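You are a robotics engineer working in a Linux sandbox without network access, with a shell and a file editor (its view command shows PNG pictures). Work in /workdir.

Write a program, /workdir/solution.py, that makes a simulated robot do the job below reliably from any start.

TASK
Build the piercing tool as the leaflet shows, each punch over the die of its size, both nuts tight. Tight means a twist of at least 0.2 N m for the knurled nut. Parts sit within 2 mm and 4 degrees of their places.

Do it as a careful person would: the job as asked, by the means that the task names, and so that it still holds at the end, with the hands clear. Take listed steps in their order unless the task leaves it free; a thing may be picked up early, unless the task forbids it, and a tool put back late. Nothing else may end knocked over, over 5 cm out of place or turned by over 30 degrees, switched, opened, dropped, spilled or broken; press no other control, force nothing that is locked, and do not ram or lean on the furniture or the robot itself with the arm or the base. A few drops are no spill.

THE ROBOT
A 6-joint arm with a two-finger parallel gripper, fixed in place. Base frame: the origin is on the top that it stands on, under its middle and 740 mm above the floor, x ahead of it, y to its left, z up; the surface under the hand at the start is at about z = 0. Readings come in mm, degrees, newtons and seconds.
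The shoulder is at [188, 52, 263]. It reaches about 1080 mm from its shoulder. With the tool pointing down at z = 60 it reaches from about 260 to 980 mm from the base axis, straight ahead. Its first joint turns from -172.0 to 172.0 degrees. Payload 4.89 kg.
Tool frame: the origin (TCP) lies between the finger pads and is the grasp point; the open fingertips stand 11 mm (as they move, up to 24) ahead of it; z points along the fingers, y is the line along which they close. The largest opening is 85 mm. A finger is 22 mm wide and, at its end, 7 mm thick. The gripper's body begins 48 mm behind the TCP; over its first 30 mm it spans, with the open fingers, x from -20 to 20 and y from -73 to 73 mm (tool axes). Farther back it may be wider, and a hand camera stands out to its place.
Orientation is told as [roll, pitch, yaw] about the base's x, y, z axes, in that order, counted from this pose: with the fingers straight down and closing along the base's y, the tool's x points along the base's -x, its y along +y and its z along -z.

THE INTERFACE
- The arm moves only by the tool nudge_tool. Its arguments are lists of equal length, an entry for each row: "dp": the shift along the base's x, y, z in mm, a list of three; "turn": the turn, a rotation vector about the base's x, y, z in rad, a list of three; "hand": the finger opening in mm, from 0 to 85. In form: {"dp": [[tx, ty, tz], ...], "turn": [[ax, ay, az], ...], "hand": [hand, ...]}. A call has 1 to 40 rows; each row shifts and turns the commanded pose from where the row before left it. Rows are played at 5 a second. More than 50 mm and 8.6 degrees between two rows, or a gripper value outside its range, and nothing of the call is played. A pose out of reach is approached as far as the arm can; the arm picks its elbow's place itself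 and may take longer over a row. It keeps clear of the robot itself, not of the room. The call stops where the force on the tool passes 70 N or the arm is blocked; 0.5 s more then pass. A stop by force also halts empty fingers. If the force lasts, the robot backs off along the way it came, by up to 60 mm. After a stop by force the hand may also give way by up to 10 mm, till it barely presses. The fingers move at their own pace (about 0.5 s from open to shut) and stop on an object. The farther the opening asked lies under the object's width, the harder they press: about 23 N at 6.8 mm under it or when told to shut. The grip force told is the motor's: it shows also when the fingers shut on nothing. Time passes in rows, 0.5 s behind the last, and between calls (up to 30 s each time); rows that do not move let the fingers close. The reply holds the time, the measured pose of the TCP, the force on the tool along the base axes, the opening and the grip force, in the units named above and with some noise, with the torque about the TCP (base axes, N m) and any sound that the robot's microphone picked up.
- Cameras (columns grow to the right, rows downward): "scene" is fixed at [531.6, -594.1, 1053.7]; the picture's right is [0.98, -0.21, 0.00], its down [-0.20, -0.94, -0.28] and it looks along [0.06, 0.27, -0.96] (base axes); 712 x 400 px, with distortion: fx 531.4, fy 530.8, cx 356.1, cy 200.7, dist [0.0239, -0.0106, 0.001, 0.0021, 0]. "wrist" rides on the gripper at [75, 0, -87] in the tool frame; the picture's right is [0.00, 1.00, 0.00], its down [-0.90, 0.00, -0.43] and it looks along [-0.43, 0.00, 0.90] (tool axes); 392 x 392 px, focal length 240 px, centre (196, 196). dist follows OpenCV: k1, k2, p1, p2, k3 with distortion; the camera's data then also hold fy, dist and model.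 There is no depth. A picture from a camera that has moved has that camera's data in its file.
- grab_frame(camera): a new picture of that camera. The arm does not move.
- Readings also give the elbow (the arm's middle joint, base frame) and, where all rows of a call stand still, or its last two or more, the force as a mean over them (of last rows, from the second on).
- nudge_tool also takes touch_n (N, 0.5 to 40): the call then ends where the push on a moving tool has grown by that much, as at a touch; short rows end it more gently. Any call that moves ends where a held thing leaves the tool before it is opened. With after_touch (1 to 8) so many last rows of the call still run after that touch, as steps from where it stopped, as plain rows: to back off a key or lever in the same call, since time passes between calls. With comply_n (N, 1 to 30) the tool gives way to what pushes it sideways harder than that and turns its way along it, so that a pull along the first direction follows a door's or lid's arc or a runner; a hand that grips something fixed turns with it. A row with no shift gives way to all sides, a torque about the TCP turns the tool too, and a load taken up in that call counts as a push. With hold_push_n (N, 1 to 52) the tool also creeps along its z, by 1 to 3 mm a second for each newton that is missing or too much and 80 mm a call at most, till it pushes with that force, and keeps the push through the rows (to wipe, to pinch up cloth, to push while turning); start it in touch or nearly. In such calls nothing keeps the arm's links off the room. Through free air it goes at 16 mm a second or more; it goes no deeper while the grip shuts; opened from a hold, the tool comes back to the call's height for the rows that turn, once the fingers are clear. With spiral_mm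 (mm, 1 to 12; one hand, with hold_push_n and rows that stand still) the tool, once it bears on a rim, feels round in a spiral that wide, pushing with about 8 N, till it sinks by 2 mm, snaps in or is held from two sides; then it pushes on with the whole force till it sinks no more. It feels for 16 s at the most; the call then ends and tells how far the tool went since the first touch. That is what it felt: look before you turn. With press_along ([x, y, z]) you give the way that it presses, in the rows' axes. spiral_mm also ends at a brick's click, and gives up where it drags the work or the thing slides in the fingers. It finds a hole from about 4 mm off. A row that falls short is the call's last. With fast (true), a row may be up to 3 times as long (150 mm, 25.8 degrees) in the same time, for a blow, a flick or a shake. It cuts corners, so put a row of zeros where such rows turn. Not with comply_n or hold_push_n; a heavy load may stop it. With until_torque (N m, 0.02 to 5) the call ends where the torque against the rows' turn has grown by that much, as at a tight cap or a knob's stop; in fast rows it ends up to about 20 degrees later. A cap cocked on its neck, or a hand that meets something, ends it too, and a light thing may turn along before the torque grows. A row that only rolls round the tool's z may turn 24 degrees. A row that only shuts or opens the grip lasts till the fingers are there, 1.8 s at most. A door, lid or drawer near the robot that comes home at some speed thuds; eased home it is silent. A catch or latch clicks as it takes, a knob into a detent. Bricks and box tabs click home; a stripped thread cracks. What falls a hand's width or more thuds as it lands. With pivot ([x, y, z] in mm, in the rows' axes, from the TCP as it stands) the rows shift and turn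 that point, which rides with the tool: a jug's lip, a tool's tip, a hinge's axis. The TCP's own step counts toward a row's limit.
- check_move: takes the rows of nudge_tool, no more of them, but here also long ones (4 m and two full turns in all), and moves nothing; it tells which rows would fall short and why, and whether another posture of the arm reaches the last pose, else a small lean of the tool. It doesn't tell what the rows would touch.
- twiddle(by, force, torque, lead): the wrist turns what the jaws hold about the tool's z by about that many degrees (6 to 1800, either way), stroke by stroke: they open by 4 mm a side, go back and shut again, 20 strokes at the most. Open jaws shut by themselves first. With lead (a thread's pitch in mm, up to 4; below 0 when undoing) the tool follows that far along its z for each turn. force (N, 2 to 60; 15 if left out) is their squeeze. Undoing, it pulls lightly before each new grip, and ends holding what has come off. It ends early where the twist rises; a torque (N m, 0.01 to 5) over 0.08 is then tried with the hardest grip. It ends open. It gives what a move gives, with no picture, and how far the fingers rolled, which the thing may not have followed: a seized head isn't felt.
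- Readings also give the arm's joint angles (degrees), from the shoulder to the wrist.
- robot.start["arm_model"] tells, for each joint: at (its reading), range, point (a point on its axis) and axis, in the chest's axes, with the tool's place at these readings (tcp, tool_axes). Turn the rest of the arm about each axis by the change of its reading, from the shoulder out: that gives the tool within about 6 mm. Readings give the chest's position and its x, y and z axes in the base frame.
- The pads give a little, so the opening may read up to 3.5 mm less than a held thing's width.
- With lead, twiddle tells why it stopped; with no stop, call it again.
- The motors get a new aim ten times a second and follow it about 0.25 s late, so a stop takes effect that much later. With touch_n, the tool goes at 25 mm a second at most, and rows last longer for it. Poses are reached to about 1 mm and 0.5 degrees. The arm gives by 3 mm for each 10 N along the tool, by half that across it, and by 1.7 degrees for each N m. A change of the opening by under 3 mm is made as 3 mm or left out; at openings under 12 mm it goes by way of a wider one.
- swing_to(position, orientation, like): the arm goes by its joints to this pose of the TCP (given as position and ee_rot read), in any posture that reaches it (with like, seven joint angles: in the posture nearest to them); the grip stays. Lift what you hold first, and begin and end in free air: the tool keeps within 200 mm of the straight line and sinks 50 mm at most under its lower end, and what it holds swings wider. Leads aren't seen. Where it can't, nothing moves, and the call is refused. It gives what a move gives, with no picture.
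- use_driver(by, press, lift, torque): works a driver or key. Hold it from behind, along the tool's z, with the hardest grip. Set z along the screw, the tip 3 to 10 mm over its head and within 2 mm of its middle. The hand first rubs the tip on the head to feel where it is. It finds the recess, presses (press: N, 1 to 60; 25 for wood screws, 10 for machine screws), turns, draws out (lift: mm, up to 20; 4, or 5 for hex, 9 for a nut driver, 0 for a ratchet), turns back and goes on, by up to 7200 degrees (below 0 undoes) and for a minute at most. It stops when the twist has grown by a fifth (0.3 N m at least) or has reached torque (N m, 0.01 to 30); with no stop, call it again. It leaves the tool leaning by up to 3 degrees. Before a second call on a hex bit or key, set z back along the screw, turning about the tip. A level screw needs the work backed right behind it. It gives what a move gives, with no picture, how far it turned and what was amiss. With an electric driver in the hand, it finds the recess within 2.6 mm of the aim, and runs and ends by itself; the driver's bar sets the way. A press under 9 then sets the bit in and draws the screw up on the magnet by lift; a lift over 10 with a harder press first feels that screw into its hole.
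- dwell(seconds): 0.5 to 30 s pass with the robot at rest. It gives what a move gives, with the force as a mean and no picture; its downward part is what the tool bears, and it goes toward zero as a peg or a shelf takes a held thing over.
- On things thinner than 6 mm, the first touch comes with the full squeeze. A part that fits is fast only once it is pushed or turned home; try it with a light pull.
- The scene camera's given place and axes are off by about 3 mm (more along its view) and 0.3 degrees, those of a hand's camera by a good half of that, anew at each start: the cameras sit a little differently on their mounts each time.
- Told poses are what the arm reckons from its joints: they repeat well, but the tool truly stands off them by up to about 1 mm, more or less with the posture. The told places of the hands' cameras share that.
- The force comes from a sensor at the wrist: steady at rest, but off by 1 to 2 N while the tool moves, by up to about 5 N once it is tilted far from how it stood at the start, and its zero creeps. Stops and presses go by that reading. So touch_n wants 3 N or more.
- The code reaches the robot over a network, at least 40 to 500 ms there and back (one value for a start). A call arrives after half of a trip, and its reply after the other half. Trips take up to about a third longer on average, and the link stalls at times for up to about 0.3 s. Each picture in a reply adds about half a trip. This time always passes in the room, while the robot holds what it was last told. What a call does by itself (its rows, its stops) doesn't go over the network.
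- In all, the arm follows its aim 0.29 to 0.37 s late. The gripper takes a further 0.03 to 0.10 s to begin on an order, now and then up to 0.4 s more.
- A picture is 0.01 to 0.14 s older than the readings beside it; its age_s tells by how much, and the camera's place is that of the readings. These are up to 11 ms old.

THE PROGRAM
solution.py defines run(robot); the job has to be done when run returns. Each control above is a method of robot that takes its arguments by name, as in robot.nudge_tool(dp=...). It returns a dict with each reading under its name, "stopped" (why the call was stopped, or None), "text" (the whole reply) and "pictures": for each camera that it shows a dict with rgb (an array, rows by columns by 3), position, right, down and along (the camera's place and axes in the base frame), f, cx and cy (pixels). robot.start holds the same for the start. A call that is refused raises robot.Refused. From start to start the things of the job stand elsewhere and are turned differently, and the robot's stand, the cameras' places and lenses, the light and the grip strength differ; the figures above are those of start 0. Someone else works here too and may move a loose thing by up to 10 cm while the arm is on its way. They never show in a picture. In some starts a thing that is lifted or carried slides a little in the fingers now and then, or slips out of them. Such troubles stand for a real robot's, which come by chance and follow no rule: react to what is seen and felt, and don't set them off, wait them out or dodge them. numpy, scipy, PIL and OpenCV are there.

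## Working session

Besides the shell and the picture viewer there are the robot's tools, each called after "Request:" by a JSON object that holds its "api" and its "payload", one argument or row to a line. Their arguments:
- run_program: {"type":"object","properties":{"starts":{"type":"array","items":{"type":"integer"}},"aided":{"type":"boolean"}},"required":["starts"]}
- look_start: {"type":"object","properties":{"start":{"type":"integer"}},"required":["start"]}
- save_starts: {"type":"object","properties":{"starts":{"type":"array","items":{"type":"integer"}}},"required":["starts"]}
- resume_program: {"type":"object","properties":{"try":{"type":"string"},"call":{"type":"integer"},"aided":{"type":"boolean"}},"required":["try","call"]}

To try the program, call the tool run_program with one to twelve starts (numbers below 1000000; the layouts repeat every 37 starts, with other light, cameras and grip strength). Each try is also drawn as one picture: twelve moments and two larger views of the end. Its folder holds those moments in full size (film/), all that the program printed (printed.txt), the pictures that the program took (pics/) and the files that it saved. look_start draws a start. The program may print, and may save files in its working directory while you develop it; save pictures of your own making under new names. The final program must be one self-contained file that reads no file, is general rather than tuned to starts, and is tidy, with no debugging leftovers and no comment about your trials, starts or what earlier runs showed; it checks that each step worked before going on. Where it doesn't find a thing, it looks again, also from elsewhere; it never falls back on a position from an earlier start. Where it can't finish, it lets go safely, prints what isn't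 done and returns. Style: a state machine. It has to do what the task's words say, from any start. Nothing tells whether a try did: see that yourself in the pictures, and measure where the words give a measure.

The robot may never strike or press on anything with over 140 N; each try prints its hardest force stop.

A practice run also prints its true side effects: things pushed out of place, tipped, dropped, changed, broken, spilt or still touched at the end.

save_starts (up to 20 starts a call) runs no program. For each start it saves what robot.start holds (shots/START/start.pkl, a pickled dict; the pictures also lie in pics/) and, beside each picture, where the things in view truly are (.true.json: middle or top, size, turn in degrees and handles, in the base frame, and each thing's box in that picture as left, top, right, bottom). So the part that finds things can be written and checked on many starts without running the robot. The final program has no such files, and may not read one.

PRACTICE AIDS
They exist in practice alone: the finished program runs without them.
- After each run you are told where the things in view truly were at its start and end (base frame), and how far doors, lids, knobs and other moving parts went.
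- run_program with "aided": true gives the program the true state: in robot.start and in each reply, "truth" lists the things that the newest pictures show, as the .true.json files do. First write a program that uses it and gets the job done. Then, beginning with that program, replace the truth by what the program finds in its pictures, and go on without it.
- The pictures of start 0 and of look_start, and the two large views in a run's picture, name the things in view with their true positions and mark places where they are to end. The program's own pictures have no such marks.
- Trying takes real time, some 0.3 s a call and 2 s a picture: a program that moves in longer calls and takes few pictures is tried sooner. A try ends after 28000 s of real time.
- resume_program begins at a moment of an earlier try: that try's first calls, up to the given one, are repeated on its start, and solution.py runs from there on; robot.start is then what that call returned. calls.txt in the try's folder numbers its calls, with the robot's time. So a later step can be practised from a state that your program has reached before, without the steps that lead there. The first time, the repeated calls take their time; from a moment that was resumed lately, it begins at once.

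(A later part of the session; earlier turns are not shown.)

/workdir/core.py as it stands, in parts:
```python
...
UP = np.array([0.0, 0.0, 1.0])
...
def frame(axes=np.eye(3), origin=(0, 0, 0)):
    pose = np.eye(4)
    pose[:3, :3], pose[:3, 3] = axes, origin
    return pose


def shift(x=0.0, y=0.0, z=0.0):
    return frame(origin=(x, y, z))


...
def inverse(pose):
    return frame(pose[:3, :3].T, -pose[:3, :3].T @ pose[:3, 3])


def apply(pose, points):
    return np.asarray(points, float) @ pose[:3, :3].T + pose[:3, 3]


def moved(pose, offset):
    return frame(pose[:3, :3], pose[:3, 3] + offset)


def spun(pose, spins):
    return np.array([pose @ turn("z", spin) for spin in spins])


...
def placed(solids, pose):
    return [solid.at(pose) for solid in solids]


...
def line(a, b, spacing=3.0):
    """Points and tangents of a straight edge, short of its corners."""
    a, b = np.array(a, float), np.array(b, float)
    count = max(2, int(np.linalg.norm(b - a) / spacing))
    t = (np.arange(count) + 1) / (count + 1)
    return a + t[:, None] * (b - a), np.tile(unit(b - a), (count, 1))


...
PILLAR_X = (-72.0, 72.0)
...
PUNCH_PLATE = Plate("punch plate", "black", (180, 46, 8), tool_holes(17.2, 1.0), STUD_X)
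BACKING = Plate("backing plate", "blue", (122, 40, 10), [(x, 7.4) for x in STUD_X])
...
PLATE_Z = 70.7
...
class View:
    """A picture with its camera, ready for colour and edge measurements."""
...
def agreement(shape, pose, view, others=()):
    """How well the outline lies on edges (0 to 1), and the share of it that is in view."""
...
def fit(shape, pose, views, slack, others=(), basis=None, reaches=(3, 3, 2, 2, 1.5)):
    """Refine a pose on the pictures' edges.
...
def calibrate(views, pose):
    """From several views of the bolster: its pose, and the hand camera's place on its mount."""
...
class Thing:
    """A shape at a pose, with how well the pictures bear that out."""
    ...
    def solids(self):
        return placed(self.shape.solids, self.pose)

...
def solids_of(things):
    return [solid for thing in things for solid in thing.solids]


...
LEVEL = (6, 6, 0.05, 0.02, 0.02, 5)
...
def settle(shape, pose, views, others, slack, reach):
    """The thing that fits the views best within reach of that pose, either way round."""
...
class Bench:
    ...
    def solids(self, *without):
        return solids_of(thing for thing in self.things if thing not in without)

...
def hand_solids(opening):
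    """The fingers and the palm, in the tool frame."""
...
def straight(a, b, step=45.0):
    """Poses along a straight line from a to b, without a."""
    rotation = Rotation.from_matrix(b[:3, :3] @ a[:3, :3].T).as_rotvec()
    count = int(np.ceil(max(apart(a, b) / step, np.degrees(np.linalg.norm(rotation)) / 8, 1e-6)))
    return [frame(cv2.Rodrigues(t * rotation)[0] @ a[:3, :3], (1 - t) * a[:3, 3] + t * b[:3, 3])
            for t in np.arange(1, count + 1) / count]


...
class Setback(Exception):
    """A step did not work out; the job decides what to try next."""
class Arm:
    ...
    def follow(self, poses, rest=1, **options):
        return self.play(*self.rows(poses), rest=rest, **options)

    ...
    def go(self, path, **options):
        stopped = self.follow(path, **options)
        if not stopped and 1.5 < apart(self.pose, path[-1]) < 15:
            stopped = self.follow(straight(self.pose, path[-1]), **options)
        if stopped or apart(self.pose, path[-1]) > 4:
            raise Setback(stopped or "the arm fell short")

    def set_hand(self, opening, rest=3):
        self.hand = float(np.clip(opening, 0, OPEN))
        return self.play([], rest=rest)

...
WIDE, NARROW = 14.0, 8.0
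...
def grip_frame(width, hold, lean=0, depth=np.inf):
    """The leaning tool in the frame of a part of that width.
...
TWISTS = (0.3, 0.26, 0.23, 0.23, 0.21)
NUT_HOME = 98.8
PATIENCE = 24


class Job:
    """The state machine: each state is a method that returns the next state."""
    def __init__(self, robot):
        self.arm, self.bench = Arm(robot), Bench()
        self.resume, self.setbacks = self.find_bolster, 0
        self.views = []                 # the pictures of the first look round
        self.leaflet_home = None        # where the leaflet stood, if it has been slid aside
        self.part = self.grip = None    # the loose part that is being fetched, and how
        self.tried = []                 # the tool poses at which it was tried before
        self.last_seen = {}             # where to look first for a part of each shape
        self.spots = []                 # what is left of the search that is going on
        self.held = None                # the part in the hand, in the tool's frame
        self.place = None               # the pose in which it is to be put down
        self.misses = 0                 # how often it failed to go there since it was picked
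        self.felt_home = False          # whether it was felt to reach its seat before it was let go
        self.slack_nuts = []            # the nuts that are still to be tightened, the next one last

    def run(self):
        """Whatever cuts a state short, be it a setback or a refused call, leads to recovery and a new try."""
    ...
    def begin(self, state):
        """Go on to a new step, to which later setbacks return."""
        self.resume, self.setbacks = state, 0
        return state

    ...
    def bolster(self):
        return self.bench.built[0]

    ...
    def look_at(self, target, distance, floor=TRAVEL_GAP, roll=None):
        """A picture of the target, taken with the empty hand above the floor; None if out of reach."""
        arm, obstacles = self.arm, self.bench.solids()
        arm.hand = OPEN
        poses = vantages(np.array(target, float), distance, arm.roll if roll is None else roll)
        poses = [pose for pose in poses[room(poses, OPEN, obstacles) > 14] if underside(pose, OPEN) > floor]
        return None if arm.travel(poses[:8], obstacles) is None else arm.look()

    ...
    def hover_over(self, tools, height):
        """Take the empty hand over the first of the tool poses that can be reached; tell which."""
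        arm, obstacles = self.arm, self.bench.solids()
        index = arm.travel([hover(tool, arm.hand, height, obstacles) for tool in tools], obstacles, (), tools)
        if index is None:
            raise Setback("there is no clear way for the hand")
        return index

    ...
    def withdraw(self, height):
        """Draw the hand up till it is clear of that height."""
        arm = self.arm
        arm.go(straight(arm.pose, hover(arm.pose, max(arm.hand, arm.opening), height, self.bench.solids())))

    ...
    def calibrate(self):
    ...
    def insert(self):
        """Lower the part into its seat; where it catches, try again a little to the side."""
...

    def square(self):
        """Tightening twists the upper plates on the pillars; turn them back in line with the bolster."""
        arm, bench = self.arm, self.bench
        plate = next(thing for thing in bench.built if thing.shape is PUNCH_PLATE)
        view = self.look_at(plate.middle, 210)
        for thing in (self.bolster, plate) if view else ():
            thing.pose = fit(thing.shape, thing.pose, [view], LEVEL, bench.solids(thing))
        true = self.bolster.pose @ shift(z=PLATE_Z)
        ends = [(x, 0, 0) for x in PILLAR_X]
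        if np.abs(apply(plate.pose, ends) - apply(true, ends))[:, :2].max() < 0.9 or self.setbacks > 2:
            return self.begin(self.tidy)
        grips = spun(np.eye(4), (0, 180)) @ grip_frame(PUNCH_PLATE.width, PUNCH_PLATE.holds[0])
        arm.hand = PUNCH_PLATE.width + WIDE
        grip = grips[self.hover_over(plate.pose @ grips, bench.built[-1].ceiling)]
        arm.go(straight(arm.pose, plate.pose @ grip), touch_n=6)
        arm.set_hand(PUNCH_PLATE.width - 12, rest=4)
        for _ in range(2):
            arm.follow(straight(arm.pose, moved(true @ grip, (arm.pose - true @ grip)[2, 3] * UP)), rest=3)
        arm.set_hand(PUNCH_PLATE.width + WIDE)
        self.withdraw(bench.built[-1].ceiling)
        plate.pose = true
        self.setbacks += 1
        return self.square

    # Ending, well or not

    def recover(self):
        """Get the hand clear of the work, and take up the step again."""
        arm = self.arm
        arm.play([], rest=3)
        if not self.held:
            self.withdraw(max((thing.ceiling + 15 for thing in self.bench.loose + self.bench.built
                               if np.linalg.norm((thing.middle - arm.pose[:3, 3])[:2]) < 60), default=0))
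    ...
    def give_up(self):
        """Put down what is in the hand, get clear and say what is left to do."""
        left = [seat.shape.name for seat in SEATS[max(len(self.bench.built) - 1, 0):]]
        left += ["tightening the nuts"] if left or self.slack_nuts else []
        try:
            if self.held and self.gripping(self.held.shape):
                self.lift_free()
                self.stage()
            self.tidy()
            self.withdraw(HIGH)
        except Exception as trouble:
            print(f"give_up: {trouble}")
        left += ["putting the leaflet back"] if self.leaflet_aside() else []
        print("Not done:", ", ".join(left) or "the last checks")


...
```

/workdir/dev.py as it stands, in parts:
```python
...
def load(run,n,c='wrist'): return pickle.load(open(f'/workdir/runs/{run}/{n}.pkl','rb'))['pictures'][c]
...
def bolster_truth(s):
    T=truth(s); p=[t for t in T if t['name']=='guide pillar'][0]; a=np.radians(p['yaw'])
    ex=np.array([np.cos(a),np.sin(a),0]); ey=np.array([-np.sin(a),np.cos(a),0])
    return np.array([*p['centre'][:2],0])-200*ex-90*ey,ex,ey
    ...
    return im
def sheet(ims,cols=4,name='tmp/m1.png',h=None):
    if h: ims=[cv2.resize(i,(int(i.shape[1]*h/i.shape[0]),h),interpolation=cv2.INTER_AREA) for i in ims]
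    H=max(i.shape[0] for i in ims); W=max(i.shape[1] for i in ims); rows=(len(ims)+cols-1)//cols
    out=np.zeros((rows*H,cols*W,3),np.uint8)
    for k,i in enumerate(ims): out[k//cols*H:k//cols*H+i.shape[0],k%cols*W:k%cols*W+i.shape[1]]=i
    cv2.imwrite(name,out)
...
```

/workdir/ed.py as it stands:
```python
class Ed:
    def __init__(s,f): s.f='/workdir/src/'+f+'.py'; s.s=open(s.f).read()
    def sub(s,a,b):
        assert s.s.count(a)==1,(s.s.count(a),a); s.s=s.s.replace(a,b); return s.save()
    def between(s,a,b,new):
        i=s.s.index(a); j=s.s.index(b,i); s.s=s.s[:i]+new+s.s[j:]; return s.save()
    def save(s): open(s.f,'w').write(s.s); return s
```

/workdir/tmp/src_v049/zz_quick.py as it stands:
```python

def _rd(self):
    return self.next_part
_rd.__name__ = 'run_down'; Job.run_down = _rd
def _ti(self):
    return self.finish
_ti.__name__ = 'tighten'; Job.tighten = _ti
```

Request:
{"api": "run_program", "payload": {
  "starts": [184,185,186,187,188,189,191,192,193,194,195,196]
}}

```text
start 184: the program ran to its end; ended at 1003 s after 456 calls; force stops 0; side effects: none; picture: runs/058_start184/film.png
truly, at the start (base frame, mm): guide pillar middle [148.0, 347.0, 48.0], turned -135.0 degrees; guide pillar middle [117.0, 315.0, 48.0], turned -135.0 degrees; small die bush middle [152.0, 399.0, 9.0], turned 118.0 degrees; medium die bush middle [301.0, 397.0, 9.0], turned -100.0 degrees; large die bush middle [-60.0, 316.0, 9.0], turned 157.0 degrees; die plate middle [432.0, 741.0, 15.0], turned -135.0 degrees; stripper plate middle [342.0, 832.0, 15.0], turned -135.0 degrees; die spring middle [-121.0, 380.0, 15.0], turned 141.0 degrees; die spring middle [-17.0, 422.0, 15.0], turned 73.0 degrees; punch plate middle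 [562.0, 657.0, 26.0], turned 130.0 degrees; small punch middle [53.0, 251.0, 31.0], turned -135.0 degrees; medium punch middle [-79.0, 245.0, 27.0], turned -88.0 degrees; large punch middle [14.0, 522.0, 27.0], turned -136.0 degrees; backing plate middle [265.0, 859.0, 5.0], turned -138.0 degrees; knurled nut middle [174.0, 269.0, 9.0], turned 166.0 degrees; knurled nut middle [139.0, 633.0, 9.0], turned 71.0 degrees
truly, at the end (base frame, mm): guide pillar middle [277.0, 602.0, 48.0], turned -136.0 degrees; guide pillar middle [175.0, 501.0, 48.0], turned -135.0 degrees; die plate middle [226.0, 552.0, 27.0], turned -135.0 degrees; stripper plate middle [226.0, 551.0, 36.0], turned -135.0 degrees; punch plate middle [226.0, 552.0, 90.0], turned -135.0 degrees; backing plate middle [226.0, 552.0, 94.0], turned -135.0 degrees; knurled nut middle [193.0, 519.0, 108.0], turned 132.0 degrees; knurled nut middle [258.0, 584.0, 108.0], turned 49.0 degrees; tool bolster middle [226.0, 552.0, 11.0], turned -135.0 degrees; piercing tool leaflet middle [417.0, 276.0, 133.0], turned -143.0 degrees
aim: stopped in row 5: the held thing left the tool; the commanded pose is now the measured one
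aim: stopped in row 7: the held thing left the tool; the commanded pose is now the measured one
pick: stopped in row 3: the force on the tool changed by as much as was asked; the commanded pose now lies on the row's line, as far along as the tool got
sight: the backing plate is not as it was
The piercing tool is built and both nuts are tight.

start 185: the simulator could not run this start; take another

start 186: the program ran to its end; ended at 1391 s after 456 calls; force stops 0; side effects: none; picture: runs/058_start186/film.png
truly, at the start (base frame, mm): guide pillar middle [750.0, -140.0, 48.0], turned 0.0 degrees; guide pillar middle [795.0, -140.0, 48.0], turned 0.0 degrees; small die bush middle [788.0, -334.0, 9.0], turned -2.0 degrees; medium die bush middle [672.0, -360.0, 9.0], turned 43.0 degrees; large die bush middle [936.0, -315.0, 9.0], turned -113.0 degrees; die plate middle [268.0, -203.0, 15.0], turned -3.0 degrees; stripper plate middle [266.0, -346.0, 15.0], turned 0.0 degrees; die spring middle [759.0, 46.0, 15.0], turned -101.0 degrees; die spring middle [810.0, -284.0, 15.0], turned -48.0 degrees; punch plate middle [543.0, -127.0, 19.0], turned -177.0 degrees; small punch middle [885.0, -140.0, 31.0], turned 0.0 degrees; medium punch middle [916.0, -202.0, 27.0], turned 150.0 degrees; large punch middle [884.0, -345.0, 27.0], turned 27.0 degrees; backing plate middle [270.0, -272.0, 15.0], turned 0.0 degrees; knurled nut middle [744.0, -284.0, 9.0], turned -117.0 degrees; knurled nut middle [827.0, -223.0, 9.0], turned 117.0 degrees
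truly, at the end (base frame, mm): guide pillar middle [622.0, -230.0, 48.0], turned -12.0 degrees; guide pillar middle [478.0, -230.0, 48.0], turned -34.0 degrees; die plate middle [550.0, -230.0, 27.0], turned 0.0 degrees; stripper plate middle [550.0, -230.0, 36.0], turned -1.0 degrees; die spring middle [622.0, -231.0, 56.0], turned -48.0 degrees; punch plate middle [550.0, -230.0, 90.0], turned 0.0 degrees; backing plate middle [550.0, -230.0, 94.0], turned 0.0 degrees; knurled nut middle [596.0, -230.0, 108.0], turned -157.0 degrees; knurled nut middle [504.0, -230.0, 108.0], turned 82.0 degrees; tool bolster middle [550.0, -230.0, 11.0], turned 0.0 degrees; piercing tool leaflet middle [465.0, 97.0, 133.0], turned 9.0 degrees
aim: stopped in row 10: the held thing left the tool; the commanded pose is now the measured one
check: the medium die bush is not in its seat
tighten: the nut is not tight yet
tighten: the nut is not tight yet
tighten: the nut is not tight yet
tighten: the nut is not tight yet
The piercing tool is built and both nuts are tight.

start 187: the program ran to its end; ended at 1118 s after 440 calls; force stops 0; side effects: none; picture: runs/058_start187/film.png
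truly, at the start (base frame, mm): guide pillar middle [240.0, -350.0, 48.0], turned 90.0 degrees; guide pillar middle [240.0, -305.0, 48.0], turned 90.0 degrees; small die bush middle [398.0, -185.0, 9.0], turned -11.0 degrees; medium die bush middle [326.0, -412.0, 9.0], turned -123.0 degrees; large die bush middle [232.0, -493.0, 9.0], turned 111.0 degrees; die plate middle [298.0, -830.0, 15.0], turned 90.0 degrees; stripper plate middle [446.0, -830.0, 15.0], turned 90.0 degrees; die spring middle [507.0, -547.0, 15.0], turned 97.0 degrees; die spring middle [247.0, -562.0, 15.0], turned 21.0 degrees; punch plate middle [169.0, -824.0, 24.0], turned -169.0 degrees; medium punch middle [296.0, -355.0, 27.0], turned 180.0 degrees; large punch middle [428.0, -530.0, 27.0], turned 131.0 degrees; backing plate middle [503.0, -745.0, 5.0], turned 89.0 degrees; knurled nut middle [453.0, -346.0, 9.0], turned 127.0 degrees; knurled nut middle [378.0, -394.0, 9.0], turned -138.0 degrees; tool bolster middle [330.0, -550.0, 11.0], turned 90.0 degrees
truly, at the end (base frame, mm): guide pillar middle [331.0, -622.0, 48.0], turned 91.0 degrees; guide pillar middle [331.0, -478.0, 48.0], turned 96.0 degrees; die plate middle [330.0, -550.0, 27.0], turned 90.0 degrees; stripper plate middle [331.0, -550.0, 36.0], turned 90.0 degrees; punch plate middle [332.0, -550.0, 90.0], turned 90.0 degrees; backing plate middle [332.0, -549.0, 94.0], turned 90.0 degrees; knurled nut middle [332.0, -596.0, 108.0], turned 73.0 degrees; knurled nut middle [332.0, -504.0, 108.0], turned 175.0 degrees; tool bolster middle [330.0, -550.0, 11.0], turned 90.0 degrees; piercing tool leaflet middle [3.0, -512.0, 133.0], turned 95.0 degrees
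pick: the fingers missed the small die bush
sight: the small die bush is not as it was
tighten: the nut is not tight yet
The piercing tool is built and both nuts are tight.

start 188: the program ran to its end; ended at 1098 s after 476 calls; force stops 0; side effects: none; picture: runs/058_start188/film.png
truly, at the start (base frame, mm): guide pillar middle [240.0, -350.0, 48.0], turned 90.0 degrees; guide pillar middle [240.0, -305.0, 48.0], turned 90.0 degrees; small die bush middle [377.0, -690.0, 9.0], turned -36.0 degrees; medium die bush middle [403.0, -230.0, 9.0], turned 89.0 degrees; large die bush middle [467.0, -711.0, 9.0], turned 72.0 degrees; die plate middle [298.0, -830.0, 15.0], turned 90.0 degrees; stripper plate middle [452.0, -831.0, 15.0], turned 90.0 degrees; die spring middle [275.0, -699.0, 15.0], turned -100.0 degrees; die spring middle [228.0, -422.0, 15.0], turned -51.0 degrees; punch plate middle [128.0, -814.0, 19.0], turned 175.0 degrees; small punch middle [240.0, -215.0, 31.0], turned 90.0 degrees; medium punch middle [348.0, -134.0, 27.0], turned -4.0 degrees; large punch middle [336.0, -244.0, 27.0], turned -75.0 degrees; backing plate middle [470.0, -569.0, 5.0], turned -10.0 degrees; knurled nut middle [455.0, -236.0, 9.0], turned -92.0 degrees; knurled nut middle [433.0, -186.0, 9.0], turned -67.0 degrees
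truly, at the end (base frame, mm): guide pillar middle [330.0, -622.0, 48.0], turned 89.0 degrees; guide pillar middle [330.0, -478.0, 48.0], turned 91.0 degrees; die plate middle [330.0, -550.0, 27.0], turned 90.0 degrees; stripper plate middle [330.0, -550.0, 36.0], turned 90.0 degrees; punch plate middle [330.0, -550.0, 90.0], turned 90.0 degrees; backing plate middle [330.0, -550.0, 94.0], turned -90.0 degrees; knurled nut middle [330.0, -504.0, 108.0], turned -176.0 degrees; knurled nut middle [330.0, -596.0, 108.0], turned -129.0 degrees; tool bolster middle [330.0, -550.0, 11.0], turned 90.0 degrees; piercing tool leaflet middle [19.0, -452.0, 133.0], turned 95.0 degrees
aim: stopped in row 10: the held thing left the tool; the commanded pose is now the measured one
aim: stopped in row 5: the held thing left the tool; the commanded pose is now the measured one
tighten: the nut is not tight yet
tighten: the nut is not tight yet
tighten: the nut is not tight yet
tighten: the nut is not tight yet
tighten: the nut is not tight yet
tighten: the nut is not tight yet
tighten: the nut is not tight yet
The piercing tool is built and both nuts are tight.

start 189: the program ran to its end; ended at 1499 s after 506 calls; force stops 0; side effects: none; picture: runs/058_start189/film.png
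truly, at the start (base frame, mm): guide pillar middle [650.0, -240.0, 48.0], turned 0.0 degrees; guide pillar middle [695.0, -240.0, 48.0], turned 0.0 degrees; small die bush middle [705.0, -520.0, 9.0], turned 32.0 degrees; medium die bush middle [649.0, -352.0, 9.0], turned 179.0 degrees; large die bush middle [714.0, -466.0, 9.0], turned 46.0 degrees; die plate middle [170.0, -298.0, 15.0], turned 0.0 degrees; stripper plate middle [170.0, -446.0, 15.0], turned 0.0 degrees; die spring middle [579.0, -169.0, 15.0], turned 174.0 degrees; die spring middle [635.0, -309.0, 15.0], turned -116.0 degrees; punch plate middle [371.0, -195.0, 19.0], turned 173.0 degrees; small punch middle [785.0, -240.0, 31.0], turned 0.0 degrees; medium punch middle [731.0, -162.0, 27.0], turned -26.0 degrees; large punch middle [908.0, -304.0, 27.0], turned 97.0 degrees; backing plate middle [170.0, -372.0, 15.0], turned 0.0 degrees; knurled nut middle [623.0, -410.0, 9.0], turned 134.0 degrees; knurled nut middle [568.0, -237.0, 9.0], turned -21.0 degrees
truly, at the end (base frame, mm): guide pillar middle [522.0, -330.0, 48.0], turned -12.0 degrees; guide pillar middle [378.0, -330.0, 48.0], turned -34.0 degrees; die plate middle [450.0, -330.0, 27.0], turned 0.0 degrees; stripper plate middle [450.0, -330.0, 36.0], turned 0.0 degrees; die spring middle [523.0, -331.0, 56.0], turned 151.0 degrees; die spring middle [378.0, -329.0, 56.0], turned -148.0 degrees; punch plate middle [450.0, -330.0, 90.0], turned 0.0 degrees; backing plate middle [451.0, -330.0, 94.0], turned 0.0 degrees; knurled nut middle [496.0, -331.0, 108.0], turned 97.0 degrees; knurled nut middle [404.0, -330.0, 108.0], turned -62.0 degrees; tool bolster middle [450.0, -330.0, 11.0], turned 0.0 degrees; piercing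 tool leaflet middle [542.0, -20.0, 133.0], turned 0.0 degrees
pick: the fingers missed the small die bush
sight: the small die bush is not as it was
aim: stopped in row 1: the held thing left the tool; the commanded pose is now the measured one
pick: the fingers missed the punch plate
pick: stopped in row 1: the held thing left the tool; the commanded pose is now the measured one
approach: the large punch is out of reach
tighten: the nut is not tight yet
tighten: the nut is not tight yet
tighten: the nut is not tight yet
tighten: the nut is not tight yet
tighten: the nut is not tight yet
The piercing tool is built and both nuts are tight.

start 191: the program ran to its end; ended at 1135 s after 435 calls; force stops 0; side effects: none; picture: runs/058_start191/film.png
truly, at the start (base frame, mm): guide pillar middle [750.0, -240.0, 48.0], turned 0.0 degrees; guide pillar middle [795.0, -240.0, 48.0], turned 0.0 degrees; small die bush middle [614.0, -155.0, 9.0], turned -64.0 degrees; medium die bush middle [990.0, -301.0, 9.0], turned 18.0 degrees; large die bush middle [624.0, -212.0, 9.0], turned -136.0 degrees; die plate middle [271.0, -304.0, 15.0], turned 4.0 degrees; stripper plate middle [270.0, -446.0, 15.0], turned 0.0 degrees; die spring middle [609.0, -513.0, 15.0], turned 95.0 degrees; die spring middle [1041.0, -345.0, 15.0], turned 67.0 degrees; punch plate middle [269.0, -227.0, 29.0], turned -1.0 degrees; small punch middle [885.0, -240.0, 31.0], turned 0.0 degrees; medium punch middle [812.0, -407.0, 27.0], turned -63.0 degrees; large punch middle [900.0, -391.0, 27.0], turned -120.0 degrees; backing plate middle [454.0, -469.0, 5.0], turned -128.0 degrees; knurled nut middle [653.0, -410.0, 9.0], turned 177.0 degrees; knurled nut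 middle [899.0, -332.0, 9.0], turned -113.0 degrees
truly, at the end (base frame, mm): guide pillar middle [478.0, -329.0, 48.0], turned -34.0 degrees; guide pillar middle [622.0, -330.0, 48.0], turned -12.0 degrees; die plate middle [550.0, -330.0, 27.0], turned 0.0 degrees; stripper plate middle [550.0, -329.0, 36.0], turned 0.0 degrees; die spring middle [622.0, -330.0, 56.0], turned 51.0 degrees; punch plate middle [550.0, -330.0, 90.0], turned 0.0 degrees; backing plate middle [551.0, -330.0, 94.0], turned 180.0 degrees; knurled nut middle [504.0, -330.0, 108.0], turned 167.0 degrees; knurled nut middle [596.0, -330.0, 108.0], turned -109.0 degrees; tool bolster middle [550.0, -330.0, 11.0], turned 0.0 degrees; piercing tool leaflet middle [626.0, 23.0, 133.0], turned -2.0 degrees
pick: the fingers missed the medium die bush
sight: the medium die bush is not as it was
aim: stopped in row 8: the held thing left the tool; the commanded pose is now the measured one
The piercing tool is built and both nuts are tight.

start 192: the program ran to its end; ended at 974 s after 387 calls; force stops 0; side effects: none; picture: runs/058_start192/film.png
truly, at the start (base frame, mm): guide pillar middle [700.0, -190.0, 48.0], turned 0.0 degrees; guide pillar middle [745.0, -190.0, 48.0], turned 0.0 degrees; small die bush middle [722.0, -306.0, 9.0], turned 92.0 degrees; medium die bush middle [988.0, -287.0, 9.0], turned -90.0 degrees; large die bush middle [889.0, -399.0, 9.0], turned 98.0 degrees; die plate middle [221.0, -225.0, 15.0], turned -3.0 degrees; stripper plate middle [222.0, -398.0, 15.0], turned 2.0 degrees; die spring middle [769.0, -322.0, 15.0], turned 19.0 degrees; die spring middle [759.0, -259.0, 15.0], turned -20.0 degrees; punch plate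 middle [475.0, -157.0, 19.0], turned 174.0 degrees; small punch middle [835.0, -190.0, 31.0], turned 0.0 degrees; medium punch middle [602.0, -170.0, 27.0], turned 119.0 degrees; large punch middle [577.0, -429.0, 27.0], turned 101.0 degrees; backing plate middle [220.0, -322.0, 15.0], turned 0.0 degrees; knurled nut middle [842.0, -317.0, 9.0], turned -177.0 degrees; knurled nut middle [657.0, -241.0, 9.0], turned 100.0 degrees
truly, at the end (base frame, mm): guide pillar middle [428.0, -280.0, 48.0], turned -11.0 degrees; guide pillar middle [572.0, -280.0, 48.0], turned -12.0 degrees; die plate middle [500.0, -280.0, 27.0], turned 0.0 degrees; stripper plate middle [500.0, -280.0, 36.0], turned 0.0 degrees; punch plate middle [500.0, -280.0, 90.0], turned 0.0 degrees; backing plate middle [501.0, -279.0, 94.0], turned 0.0 degrees; knurled nut middle [454.0, -280.0, 108.0], turned 159.0 degrees; knurled nut middle [546.0, -280.0, 108.0], turned 40.0 degrees; tool bolster middle [500.0, -280.0, 11.0], turned 0.0 degrees; piercing tool leaflet middle [569.0, 28.0, 133.0], turned 7.0 degrees
The piercing tool is built and both nuts are tight.

start 193: the program ran to its end; ended at 991 s after 425 calls; force stops 0; side effects: none; picture: runs/058_start193/film.png
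truly, at the start (base frame, mm): guide pillar middle [750.0, -240.0, 48.0], turned 0.0 degrees; guide pillar middle [795.0, -240.0, 48.0], turned 0.0 degrees; small die bush middle [409.0, -361.0, 9.0], turned 151.0 degrees; medium die bush middle [741.0, -414.0, 9.0], turned -61.0 degrees; large die bush middle [833.0, -423.0, 9.0], turned -153.0 degrees; die plate middle [272.0, -300.0, 15.0], turned -1.0 degrees; stripper plate middle [271.0, -445.0, 15.0], turned 2.0 degrees; die spring middle [523.0, -450.0, 15.0], turned -33.0 degrees; die spring middle [971.0, -357.0, 15.0], turned 155.0 degrees; punch plate middle [308.0, -212.0, 29.0], turned 12.0 degrees; small punch middle [885.0, -240.0, 31.0], turned 0.0 degrees; medium punch middle [826.0, -513.0, 27.0], turned 158.0 degrees; large punch middle [782.0, -422.0, 27.0], turned 80.0 degrees; backing plate middle [455.0, -476.0, 5.0], turned -96.0 degrees; knurled nut middle [639.0, -435.0, 9.0], turned -146.0 degrees; knurled nut middle [888.0, -329.0, 9.0], turned -81.0 degrees
truly, at the end (base frame, mm): guide pillar middle [622.0, -330.0, 48.0], turned -14.0 degrees; guide pillar middle [478.0, -330.0, 48.0], turned -149.0 degrees; die plate middle [550.0, -330.0, 27.0], turned 0.0 degrees; stripper plate middle [550.0, -330.0, 36.0], turned 0.0 degrees; punch plate middle [550.0, -330.0, 90.0], turned 0.0 degrees; backing plate middle [550.0, -329.0, 94.0], turned 180.0 degrees; knurled nut middle [504.0, -330.0, 108.0], turned -162.0 degrees; knurled nut middle [596.0, -330.0, 108.0], turned -139.0 degrees; tool bolster middle [550.0, -330.0, 11.0], turned 0.0 degrees; piercing tool leaflet middle [525.0, 7.0, 133.0], turned 11.0 degrees
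aim: stopped in row 12: the held thing left the tool; the commanded pose is now the measured one
check: the guide pillar is not in its seat
aim: stopped in row 1: the held thing left the tool; the commanded pose is now the measured one
The piercing tool is built and both nuts are tight.

start 194: the program ran to its end; ended at 948 s after 404 calls; force stops 0; side effects: none; picture: runs/058_start194/film.png
truly, at the start (base frame, mm): guide pillar middle [750.0, -240.0, 48.0], turned 0.0 degrees; guide pillar middle [795.0, -240.0, 48.0], turned 0.0 degrees; small die bush middle [882.0, -464.0, 9.0], turned 109.0 degrees; medium die bush middle [821.0, -106.0, 9.0], turned 11.0 degrees; large die bush middle [996.0, -208.0, 9.0], turned -78.0 degrees; die plate middle [273.0, -309.0, 15.0], turned 2.0 degrees; stripper plate middle [270.0, -446.0, 15.0], turned 0.0 degrees; die spring middle [526.0, -453.0, 15.0], turned -103.0 degrees; die spring middle [924.0, -398.0, 15.0], turned 151.0 degrees; punch plate middle [270.0, -224.0, 29.0], turned 0.0 degrees; small punch middle [885.0, -240.0, 31.0], turned 0.0 degrees; medium punch middle [598.0, -194.0, 27.0], turned -127.0 degrees; large punch middle [544.0, -133.0, 27.0], turned 62.0 degrees; backing plate middle [270.0, -372.0, 15.0], turned 0.0 degrees; knurled nut middle [788.0, -427.0, 9.0], turned 172.0 degrees; knurled nut middle [765.0, -360.0, 9.0], turned -101.0 degrees
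truly, at the end (base frame, mm): guide pillar middle [478.0, -330.0, 48.0], turned -34.0 degrees; guide pillar middle [622.0, -331.0, 48.0], turned -12.0 degrees; die plate middle [550.0, -330.0, 27.0], turned 0.0 degrees; stripper plate middle [550.0, -330.0, 36.0], turned 0.0 degrees; punch plate middle [550.0, -331.0, 90.0], turned 0.0 degrees; backing plate middle [550.0, -330.0, 94.0], turned 0.0 degrees; knurled nut middle [596.0, -331.0, 108.0], turned 129.0 degrees; knurled nut middle [504.0, -331.0, 108.0], turned -130.0 degrees; tool bolster middle [550.0, -330.0, 11.0], turned 0.0 degrees; piercing tool leaflet middle [515.0, 3.0, 133.0], turned 3.0 degrees
aim: stopped in row 5: the held thing left the tool; the commanded pose is now the measured one
The piercing tool is built and both nuts are tight.

start 195: the program ran to its end; ended at 1029 s after 412 calls; force stops 0; side effects: none; picture: runs/058_start195/film.png
truly, at the start (base frame, mm): guide pillar middle [750.0, -240.0, 48.0], turned 0.0 degrees; guide pillar middle [795.0, -240.0, 48.0], turned 0.0 degrees; small die bush middle [467.0, -254.0, 9.0], turned -153.0 degrees; medium die bush middle [926.0, -296.0, 9.0], turned 151.0 degrees; large die bush middle [881.0, -178.0, 9.0], turned 173.0 degrees; die plate middle [269.0, -287.0, 15.0], turned 1.0 degrees; stripper plate middle [270.0, -446.0, 15.0], turned 0.0 degrees; die spring middle [598.0, -468.0, 15.0], turned -62.0 degrees; die spring middle [839.0, -426.0, 15.0], turned 57.0 degrees; punch plate middle [270.0, -224.0, 29.0], turned 0.0 degrees; small punch middle [885.0, -240.0, 31.0], turned 0.0 degrees; medium punch middle [1033.0, -347.0, 27.0], turned 81.0 degrees; large punch middle [850.0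, -75.0, 27.0], turned 69.0 degrees; backing plate middle [270.0, -372.0, 15.0], turned 0.0 degrees; knurled nut middle [703.0, -364.0, 9.0], turned 36.0 degrees; knurled nut middle [919.0, -497.0, 9.0], turned 133.0 degrees
truly, at the end (base frame, mm): guide pillar middle [622.0, -330.0, 48.0], turned -13.0 degrees; guide pillar middle [478.0, -330.0, 48.0], turned -34.0 degrees; die plate middle [550.0, -330.0, 27.0], turned 0.0 degrees; stripper plate middle [550.0, -330.0, 36.0], turned 0.0 degrees; die spring middle [623.0, -331.0, 56.0], turned 52.0 degrees; punch plate middle [551.0, -330.0, 90.0], turned 0.0 degrees; backing plate middle [550.0, -330.0, 94.0], turned 0.0 degrees; knurled nut middle [505.0, -330.0, 108.0], turned 1.0 degrees; knurled nut middle [597.0, -330.0, 108.0], turned 85.0 degrees; tool bolster middle [550.0, -330.0, 11.0], turned 0.0 degrees; piercing tool leaflet middle [584.0, -31.0, 133.0], turned -9.0 degrees
The piercing tool is built and both nuts are tight.

start 196: the program ran to its end; ended at 1034 s after 390 calls; force stops 0; side effects: none; picture: runs/058_start196/film.png
truly, at the start (base frame, mm): guide pillar middle [750.0, -240.0, 48.0], turned 0.0 degrees; guide pillar middle [795.0, -240.0, 48.0], turned 0.0 degrees; small die bush middle [835.0, -293.0, 9.0], turned 80.0 degrees; medium die bush middle [1010.0, -251.0, 9.0], turned -47.0 degrees; large die bush middle [947.0, -181.0, 9.0], turned 135.0 degrees; die plate middle [270.0, -298.0, 15.0], turned 0.0 degrees; stripper plate middle [270.0, -446.0, 15.0], turned 0.0 degrees; die spring middle [786.0, -466.0, 15.0], turned 153.0 degrees; die spring middle [696.0, -391.0, 15.0], turned 107.0 degrees; punch plate middle [270.0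, -224.0, 29.0], turned 0.0 degrees; small punch middle [885.0, -240.0, 31.0], turned 0.0 degrees; medium punch middle [744.0, -412.0, 27.0], turned 118.0 degrees; large punch middle [890.0, -374.0, 27.0], turned 2.0 degrees; backing plate middle [270.0, -372.0, 15.0], turned 0.0 degrees; knurled nut middle [878.0, -495.0, 9.0], turned 22.0 degrees; knurled nut middle [778.0, -533.0, 9.0], turned 86.0 degrees
truly, at the end (base frame, mm): guide pillar middle [622.0, -330.0, 48.0], turned -12.0 degrees; guide pillar middle [478.0, -330.0, 48.0], turned -12.0 degrees; die plate middle [550.0, -330.0, 27.0], turned 0.0 degrees; stripper plate middle [550.0, -330.0, 36.0], turned 0.0 degrees; punch plate middle [551.0, -330.0, 90.0], turned 0.0 degrees; backing plate middle [550.0, -330.0, 94.0], turned 0.0 degrees; knurled nut middle [597.0, -330.0, 108.0], turned -22.0 degrees; knurled nut middle [505.0, -330.0, 108.0], turned 72.0 degrees; tool bolster middle [550.0, -330.0, 11.0], turned 0.0 degrees; piercing tool leaflet middle [479.0, -19.0, 133.0], turned 19.0 degrees
The piercing tool is built and both nuts are tight.
```

```bash
cd /workdir; tail -32 runs/058_start187/calls.txt | awk '{printf "%s:%s(%s) ", $1,$4,$2} END{print ""}'; ls runs/058_start187/pics/*wrist.png | awk -F/ '{print substr($4,1,3)}' | tail -12 | tr '\n' ' '; ./py - <<'EOF'
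from dev import *
ims=[]
for f in sorted(glob.glob('runs/058_start187/pics/*wrist.png'))[-8:]:
    im=cv2.imread(f); cv2.putText(im,os.path.basename(f)[:3],(4,16),0,0.55,(0,255,255),2); ims.append(im)
sheet(ims,4,'tmp/m1.png')
EOF
```

```text
409:nudge_tool(1077.5) 410:nudge_tool(1079.0) 411:nudge_tool(1080.5) 412:nudge_tool(1082.4) 413:nudge_tool(1083.7) 414:nudge_tool(1084.7) 415:check_move(1085.0) 416:nudge_tool(1086.2) 417:grab_frame(1086.3) 418:check_move(1086.6) 419:nudge_tool(1087.9) 420:nudge_tool(1091.3) 421:nudge_tool(1093.0) 422:nudge_tool(1094.5) 423:nudge_tool(1096.0) 424:nudge_tool(1097.4) 425:nudge_tool(1098.7) 426:check_move(1099.0) 427:nudge_tool(1100.2) 428:grab_frame(1100.3) 429:check_move(1100.6) 430:nudge_tool(1101.9) 431:nudge_tool(1105.3) 432:nudge_tool(1107.0) 433:nudge_tool(1108.5) 434:nudge_tool(1110.0) 435:nudge_tool(1111.8) 436:nudge_tool(1113.1) 437:check_move(1113.3) 438:nudge_tool(1115.5) 439:grab_frame(1115.5) 440:nudge_tool(1118.2) 
397 404 407 417 424 430 439 445 454 466 477 488 
```

View /workdir/tmp/m1.png

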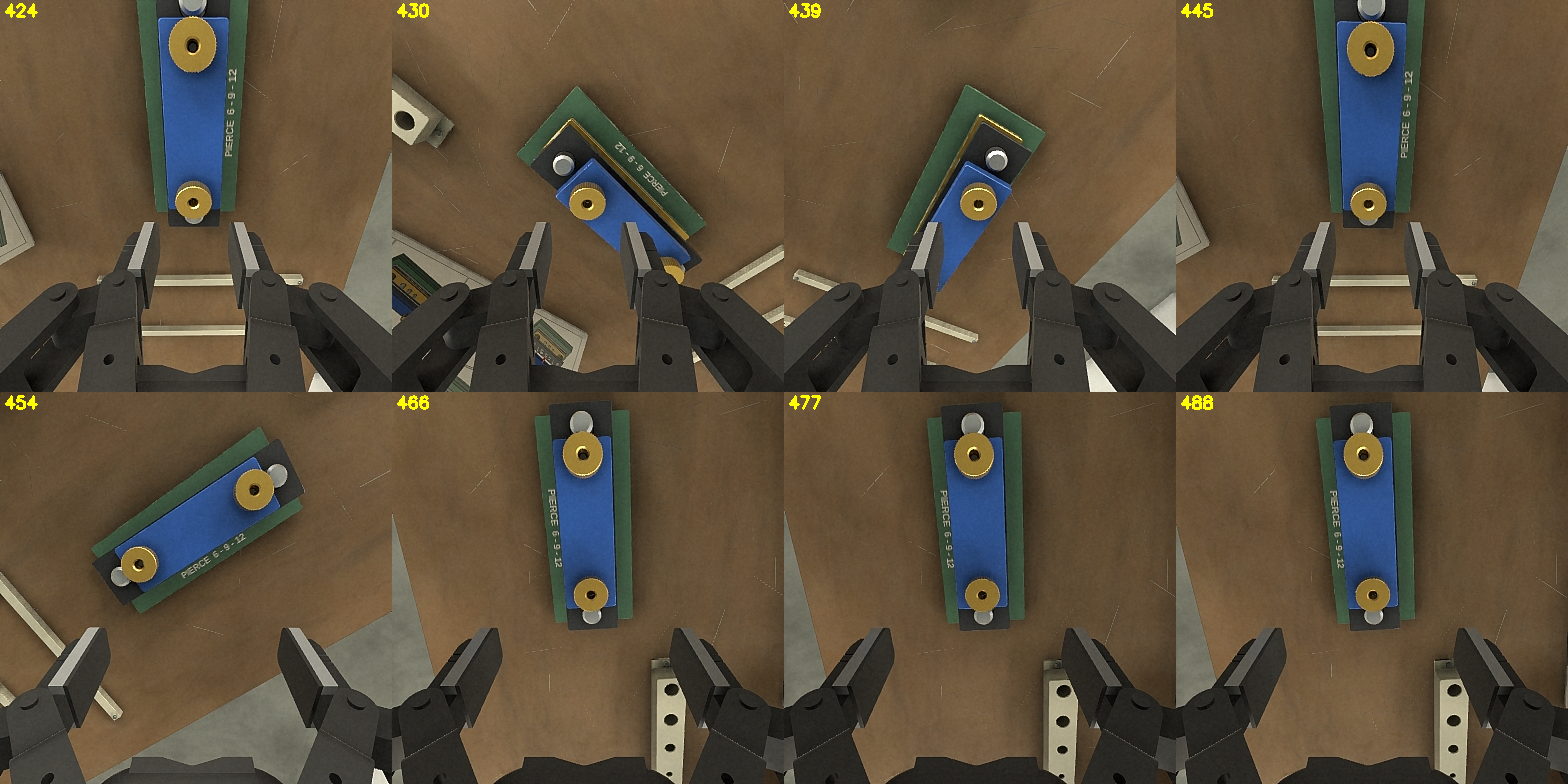

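```bash
cd /workdir && cat > t_sq.py <<'EOF'
# usage: t_sq.py run_start ... -> the punch plate against the bolster in the squaring pictures
from dev import *; import core as C, sys
np.set_printoptions(precision=2,suppress=True,linewidth=200)
for r in sys.argv[1:]:
    def view(f):
        p=json.load(open(f)); p['rgb']=cv2.imread(f[:-4]+'png')[...,::-1]
        cam=C.frame(np.array([p['right'],p['down'],p['along']],float).T,p['position']); return p,cam@C.inverse(C.CAMERA)
    F=sorted(glob.glob(f'{r}/pics/*wrist.json')); s=int(r.split('start')[1]); o,ex,ey=bolster_truth(s%37); B0=C.frame(np.c_[ex,ey,C.UP],o)
    def dist(f): p,_=view(f); return np.linalg.norm(np.array(p['position'])-C.apply(B0,(0,0,11)))
    cal=[f for f in F[:12] if dist(f)<290][:5]
    V=[C.View(view(f)[0],C.placed(C.hand_solids(85),view(f)[1])) for f in cal]
    B,mount=C.calibrate(V,C.settle(C.BOLSTER,B0,V,(),C.LEVEL,6).pose); print(r,len(cal),'bolster err',(C.inverse(B0)@B)[:3,3],'mount',mount[:3,3])
    for f in F[-7:]:
        p,tool=view(f)
        if abs(np.linalg.norm(np.array(p['position'])-C.apply(B0,(0,0,75)))-210)>6: continue
        v=C.View(p,C.placed(C.hand_solids(85),tool),mount)
        built=[C.Thing(C.BOLSTER,B)]+[C.Thing(q.shape,B@C.shift(q.x,0,q.z if q.shape is not C.NUT else C.NUT_HOME)) for q in C.SEATS]
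        out=[]
        for sh in (C.BOLSTER,C.PUNCH_PLATE,C.BACKING):
            t=next(t for t in built if t.shape is sh); oth=C.solids_of(x for x in built if x is not t)
            t.pose=C.fit(sh,t.pose,[v],C.LEVEL,oth); rel=C.inverse(B0 if sh is C.BOLSTER else built[0].pose)@t.pose
            out.append(f"{sh.name[:7]} {rel[:2,3]} {np.degrees(np.arctan2(rel[1,0],rel[0,0])):.2f} ({C.agreement(sh,t.pose,v,oth)[0]:.2f})")
        print('  ',os.path.basename(f)[:3],' | '.join(out),flush=True)
EOF
timeout 550 ./py t_sq.py runs/058_start*
```

```text
runs/058_start184 5 bolster err [0.36 0.16 0.05] mount [ 0.07 -1.45  0.44]
   457 bolster [ 0.22 -1.31] 0.09 (0.79) | punch p [1.19 2.11] -0.04 (0.65) | backing [0.66 1.23] 0.49 (0.65)
   467 bolster [ 0.27 -2.06] 0.05 (0.73) | punch p [0.73 2.97] 0.02 (0.70) | backing [0.43 1.66] -0.03 (0.74)
   493 bolster [ 0.28 -0.14] 0.00 (0.84) | punch p [1.14 0.49] -0.27 (0.81) | backing [0.97 0.15] -0.49 (0.76)
   505 bolster [0.58 0.15] 0.07 (0.87) | punch p [ 0.25 -0.45] -0.06 (0.83) | backing [-0.13 -0.86] -0.16 (0.80)
runs/058_start186 5 bolster err [ 0.48 -0.42  0.02] mount [-0.2   1.01  0.68]
   474 bolster [ 0.37 -0.72] -0.17 (0.85) | punch p [ 0.03 -1.38] -0.18 (0.65) | backing [-0.17  0.92] -0.69 (0.85)
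   491 bolster [ 0.19 -0.24] -0.20 (0.88) | punch p [-0.37 -0.07] -0.54 (0.55) | backing [-0.32 -0.36] -1.24 (0.67)
   497 bolster [-0.04 -0.68] -0.05 (0.88) | punch p [-0.57  0.19] -1.69 (0.74) | backing [-0.52  0.27] -2.28 (0.86)
   508 bolster [ 0.54 -0.28] -0.09 (0.88) | punch p [-0.65 -0.37] 0.12 (0.63) | backing [-0.67  0.12] -0.20 (0.85)
runs/058_start187 5 bolster err [-0.71 -1.21  0.1 ] mount [ 0.99 -1.82  2.22]
   454 bolster [-0.61 -1.43] -0.08 (0.88) | punch p [ 0.17 -0.06] -1.41 (0.72) | backing [ 0.82 -0.34] -1.47 (0.85)
   466 bolster [-0.76 -1.7 ] -0.04 (0.90) | punch p [ 0.36 -0.75] -0.27 (0.80) | backing [ 0.75 -1.  ] -0.35 (0.85)
   477 bolster [-0.96 -1.56] -0.05 (0.90) | punch p [ 0.38 -1.1 ] -0.17 (0.80) | backing [ 0.88 -1.31] -0.23 (0.80)
   488 bolster [-0.86 -1.47] -0.06 (0.88) | punch p [ 0.19 -1.23] -0.08 (0.80) | backing [ 0.68 -1.47] -0.11 (0.79)
runs/058_start188 5 bolster err [-0.09  0.68  0.1 ] mount [-1.13 -1.21  2.17]
   483 bolster [-0.48 -1.19] 0.24 (0.74) | punch p [0.94 2.47] -1.09 (0.58) | backing [0.19 1.9 ] -1.60 (0.78)
   492 bolster [-0.36  1.75] 0.02 (0.77) | punch p [0.57 0.44] -0.25 (0.41) | backing [ 0.5  -0.67] -0.67 (0.51)
   500 bolster [-0.42 -0.84] 0.44 (0.69) | punch p [0.97 1.98] -1.43 (0.60) | backing [0.04 1.36] -1.80 (0.74)
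   515 bolster [-0.39  0.76] 0.09 (0.81) | punch p [0.55 0.02] -1.08 (0.73) | backing [0.53 0.14] -1.64 (0.77)
   526 bolster [-0.    0.61] 0.13 (0.83) | punch p [0.03 0.07] 0.23 (0.68) | backing [-0.39  0.06] -0.24 (0.78)
runs/058_start189 5 bolster err [-0.54 -0.04 -0.03] mount [-1.19  1.43 -0.01]
   523 bolster [-0.47  0.79] -0.44 (0.82) | punch p [-0.07 -0.13] -0.60 (0.50) | backing [0.94 0.27] -1.66 (0.65)
   547 bolster [-0.43  0.07] -0.42 (0.91) | punch p [-0.28  0.54] -0.72 (0.52) | backing [0.13 0.44] -2.08 (0.78)
   553 bolster [-0.52 -0.32] -0.27 (0.92) | punch p [0.28 0.18] -0.36 (0.68) | backing [0.75 0.07] -0.81 (0.93)
   564 bolster [-0.33 -0.23] -0.28 (0.91) | punch p [ 0.17 -0.44] -0.14 (0.68) | backing [0.83 0.01] -0.33 (0.92)
runs/058_start191 5 bolster err [ 0.55  0.79 -0.09] mount [-1.6   0.79 -1.73]
   457 bolster [0.7  0.87] -0.12 (0.94) | punch p [-0.63  0.41] -1.10 (0.72) | backing [-0.09  1.29] -1.14 (0.84)
   476 bolster [0.52 0.78] -0.07 (0.93) | punch p [-0.39  0.35] -1.36 (0.77) | backing [0.27 0.67] -1.45 (0.95)
   488 bolster [0.64 0.7 ] -0.09 (0.92) | punch p [-0.17 -0.12] -0.25 (0.72) | backing [0.56 0.17] -0.25 (0.92)
runs/058_start192 5 bolster err [ 0.14  0.88 -0.03] mount [-0.79 -1.14 -2.62]
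   406 bolster [0.27 1.16] 0.15 (0.89) | punch p [-0.36  0.19] 0.24 (0.51) | backing [0.08 0.36] -0.55 (0.70)
   425 bolster [0.18 0.72] 0.18 (0.91) | punch p [-0.38  0.86] -1.35 (0.79) | backing [0.31 1.24] -1.48 (0.88)
   436 bolster [-0.06  0.68] 0.15 (0.90) | punch p [0.21 0.11] 0.16 (0.61) | backing [0.71 0.41] 0.10 (0.85)
runs/058_start193 5 bolster err [-0.66  0.68 -0.02] mount [-0.45 -0.2  -0.89]
   452 bolster [-1.17  1.02] -0.32 (0.90) | punch p [-0.47 -0.18] -0.53 (0.62) | backing [-0.11  0.68] -0.59 (0.67)
   459 bolster [-0.84  0.77] -0.04 (0.92) | punch p [-0.95  0.56] -0.46 (0.61) | backing [-1.16  0.88] -1.63 (0.83)
   465 bolster [-0.63  0.74] -0.07 (0.94) | punch p [-0.8   0.17] -1.43 (0.82) | backing [-1.03  0.98] -1.29 (0.93)
   476 bolster [-1.    0.71] -0.01 (0.93) | punch p [-0.18 -0.5 ] -0.04 (0.78) | backing [-0.29  0.51] -0.04 (0.89)
runs/058_start194 5 bolster err [ 0.12 -0.67  0.08] mount [ 0.88 -0.65  3.55]
   428 bolster [0.45 0.9 ] 0.18 (0.75) | punch p [-0.04 -0.92] -0.81 (0.37) | backing [ 0.33 -0.64] -1.41 (0.65)
   435 bolster [-0.14  0.23] -0.08 (0.74) | punch p [ 0.44 -0.26] -0.66 (0.45) | backing [ 0.82 -0.16] -0.81 (0.67)
   441 bolster [-0.05 -0.61] 0.07 (0.89) | punch p [-0.02  0.79] -1.81 (0.72) | backing [0.08 1.01] -1.83 (0.76)
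   452 bolster [ 0.35 -0.8 ] 0.09 (0.90) | punch p [-0.42 -0.42] -0.16 (0.71) | backing [-0.6   0.01] -0.37 (0.74)
runs/058_start195 5 bolster err [ 0.37  0.83 -0.04] mount [-2.13  0.23 -1.06]
   431 bolster [0.21 1.17] 0.09 (0.78) | punch p [0.25 0.51] -0.77 (0.60) | backing [-0.38 -0.53] -0.20 (0.68)
   450 bolster [0.64 0.85] -0.09 (0.85) | punch p [-0.04  0.11] -2.03 (0.74) | backing [-0.38  0.75] -2.11 (0.84)
   461 bolster [0.36 0.78] -0.10 (0.86) | punch p [0.69 0.04] -0.23 (0.61) | backing [0.11 0.29] -0.36 (0.77)
runs/058_start196 5 bolster err [-0.47  0.58 -0.09] mount [-0.49  0.19 -3.03]
   399 bolster [-0.46  1.  ] 0.10 (0.87) | punch p [0.29 0.53] -0.42 (0.52) | backing [-0.57  0.64] -1.30 (0.73)
   405 bolster [-0.01  0.94] 0.02 (0.79) | punch p [0.12 0.19] -0.40 (0.49) | backing [0.08 0.15] -0.96 (0.58)
   418 bolster [-0.45  0.67] 0.16 (0.91) | punch p [-0.21  0.22] -1.71 (0.76) | backing [-0.8   0.59] -1.98 (0.93)
   429 bolster [-0.55  0.6 ] 0.20 (0.89) | punch p [-0.15 -0.44] -0.18 (0.67) | backing [-0.82 -0.19] -0.48 (0.90)
   441 bolster [-0.36  0.47] 0.16 (0.90) | punch p [0.28 0.05] 0.14 (0.86) | backing [-0.47  0.48] -0.06 (0.90)
```

```bash
cd /workdir && cat src/zz_quick.py && cat > /tmp/e3.py <<'EOF'
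import sys; sys.path.insert(0,'/workdir')
from ed import Ed
e=Ed('f_job')
e.between('    def square(self):','    # Ending, well or not','''    def square(self):
        """Tightening twists the upper plates on the pillars; move them back till they are seen to be in line."""
        arm, bench = self.arm, self.bench
        plate, backing = (thing for thing in bench.built if thing.shape in (PUNCH_PLATE, BACKING))
        view = self.look_at(plate.middle, 210 + 10 * (self.setbacks % 4))
        if not view:
            raise Setback("there is no clear way to look at the tool")
        for thing in (self.bolster, plate, backing):
            thing.pose = fit(thing.shape, thing.pose, [view], LEVEL, bench.solids(thing))
        true, ends = self.bolster.pose @ shift(z=PLATE_Z), np.outer(PILLAR_X, (1, 0, 0))
        *ends_off, backing_off = apply(inverse(true), [*apply(plate.pose, ends), backing.middle]) - [*ends, (0, 0, 0)]
        if np.abs([*ends_off, 0.8 * backing_off])[:, :2].max() < np.interp(self.setbacks, (2, 8), IN_LINE):
            return self.begin(self.tidy)
        if self.setbacks:
            self.allowance = np.clip(self.allowance - 0.3 * (sum(ends_off) + backing_off)[1], -2.5, 2.5)
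        grips = spun(shift(y=self.allowance), (0, 180)) @ grip_frame(PUNCH_PLATE.width, PUNCH_PLATE.holds[0])
        arm.hand = PUNCH_PLATE.width + WIDE
        grip = grips[self.hover_over(plate.pose @ grips, bench.built[-1].ceiling)]
        arm.go(straight(arm.pose, plate.pose @ grip), touch_n=6)
        arm.set_hand(PUNCH_PLATE.width - 12, rest=4)
        for _ in range(2):
            arm.follow(straight(arm.pose, moved(true @ grip, (arm.pose - true @ grip)[2, 3] * UP)), rest=3)
        arm.set_hand(PUNCH_PLATE.width + WIDE)
        self.withdraw(bench.built[-1].ceiling)
        plate.pose, backing.pose = true, true @ inverse(plate.pose) @ backing.pose
        self.setbacks += 1
        return self.square

''')
e.sub("NUT_HOME = 98.8\n","NUT_HOME = 98.8\nIN_LINE = (0.9, 1.4)    # how far the upper plates may be off at first, and at the most\n")
e.sub('''        self.slack_nuts = []            # the nuts that are still to be tightened, the next one last
''','''        self.slack_nuts = []            # the nuts that are still to be tightened, the next one last
        self.allowance = 0.0            # how far to the side the hand has to go to leave the upper plates in line
''')
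e.sub('''        left += ["tightening the nuts"] if left or self.slack_nuts else []
''','''        left += ["tightening the nuts"] if left or self.slack_nuts else []
        left += ["lining up the upper plates"] if self.resume == self.square else []
''')
EOF
python3 /tmp/e3.py
cat > src/zz_sq.py <<'EOF'

# test harness: makes the squaring go on for some rounds
IN_LINE = (0.25, 1.4)
_square = Job.square
def square(self):
    nxt = _square(self)
    tap = self.arm.robot
    tap.say('  ALLOW', round(float(self.allowance), 2), [(t['name'][:9], t['centre'][:2], t['yaw']) for t in (tap.log[-1]['truth'] or []) if t['name'] in ('punch plate', 'backing plate', 'tool bolster')])
    return nxt
Job.square = square
EOF
./build.sh dev quick sq; awk 'length>120{print FILENAME": "FNR}' core.py; ./py -c "import solution; print('ok')"
```

```text
def _rd(self):
    return self.next_part
_rd.__name__ = 'run_down'; Job.run_down = _rd
def _ti(self):
    return self.begin(self.tidy)
_ti.__name__ = 'tighten'; Job.tighten = _ti
ok
```

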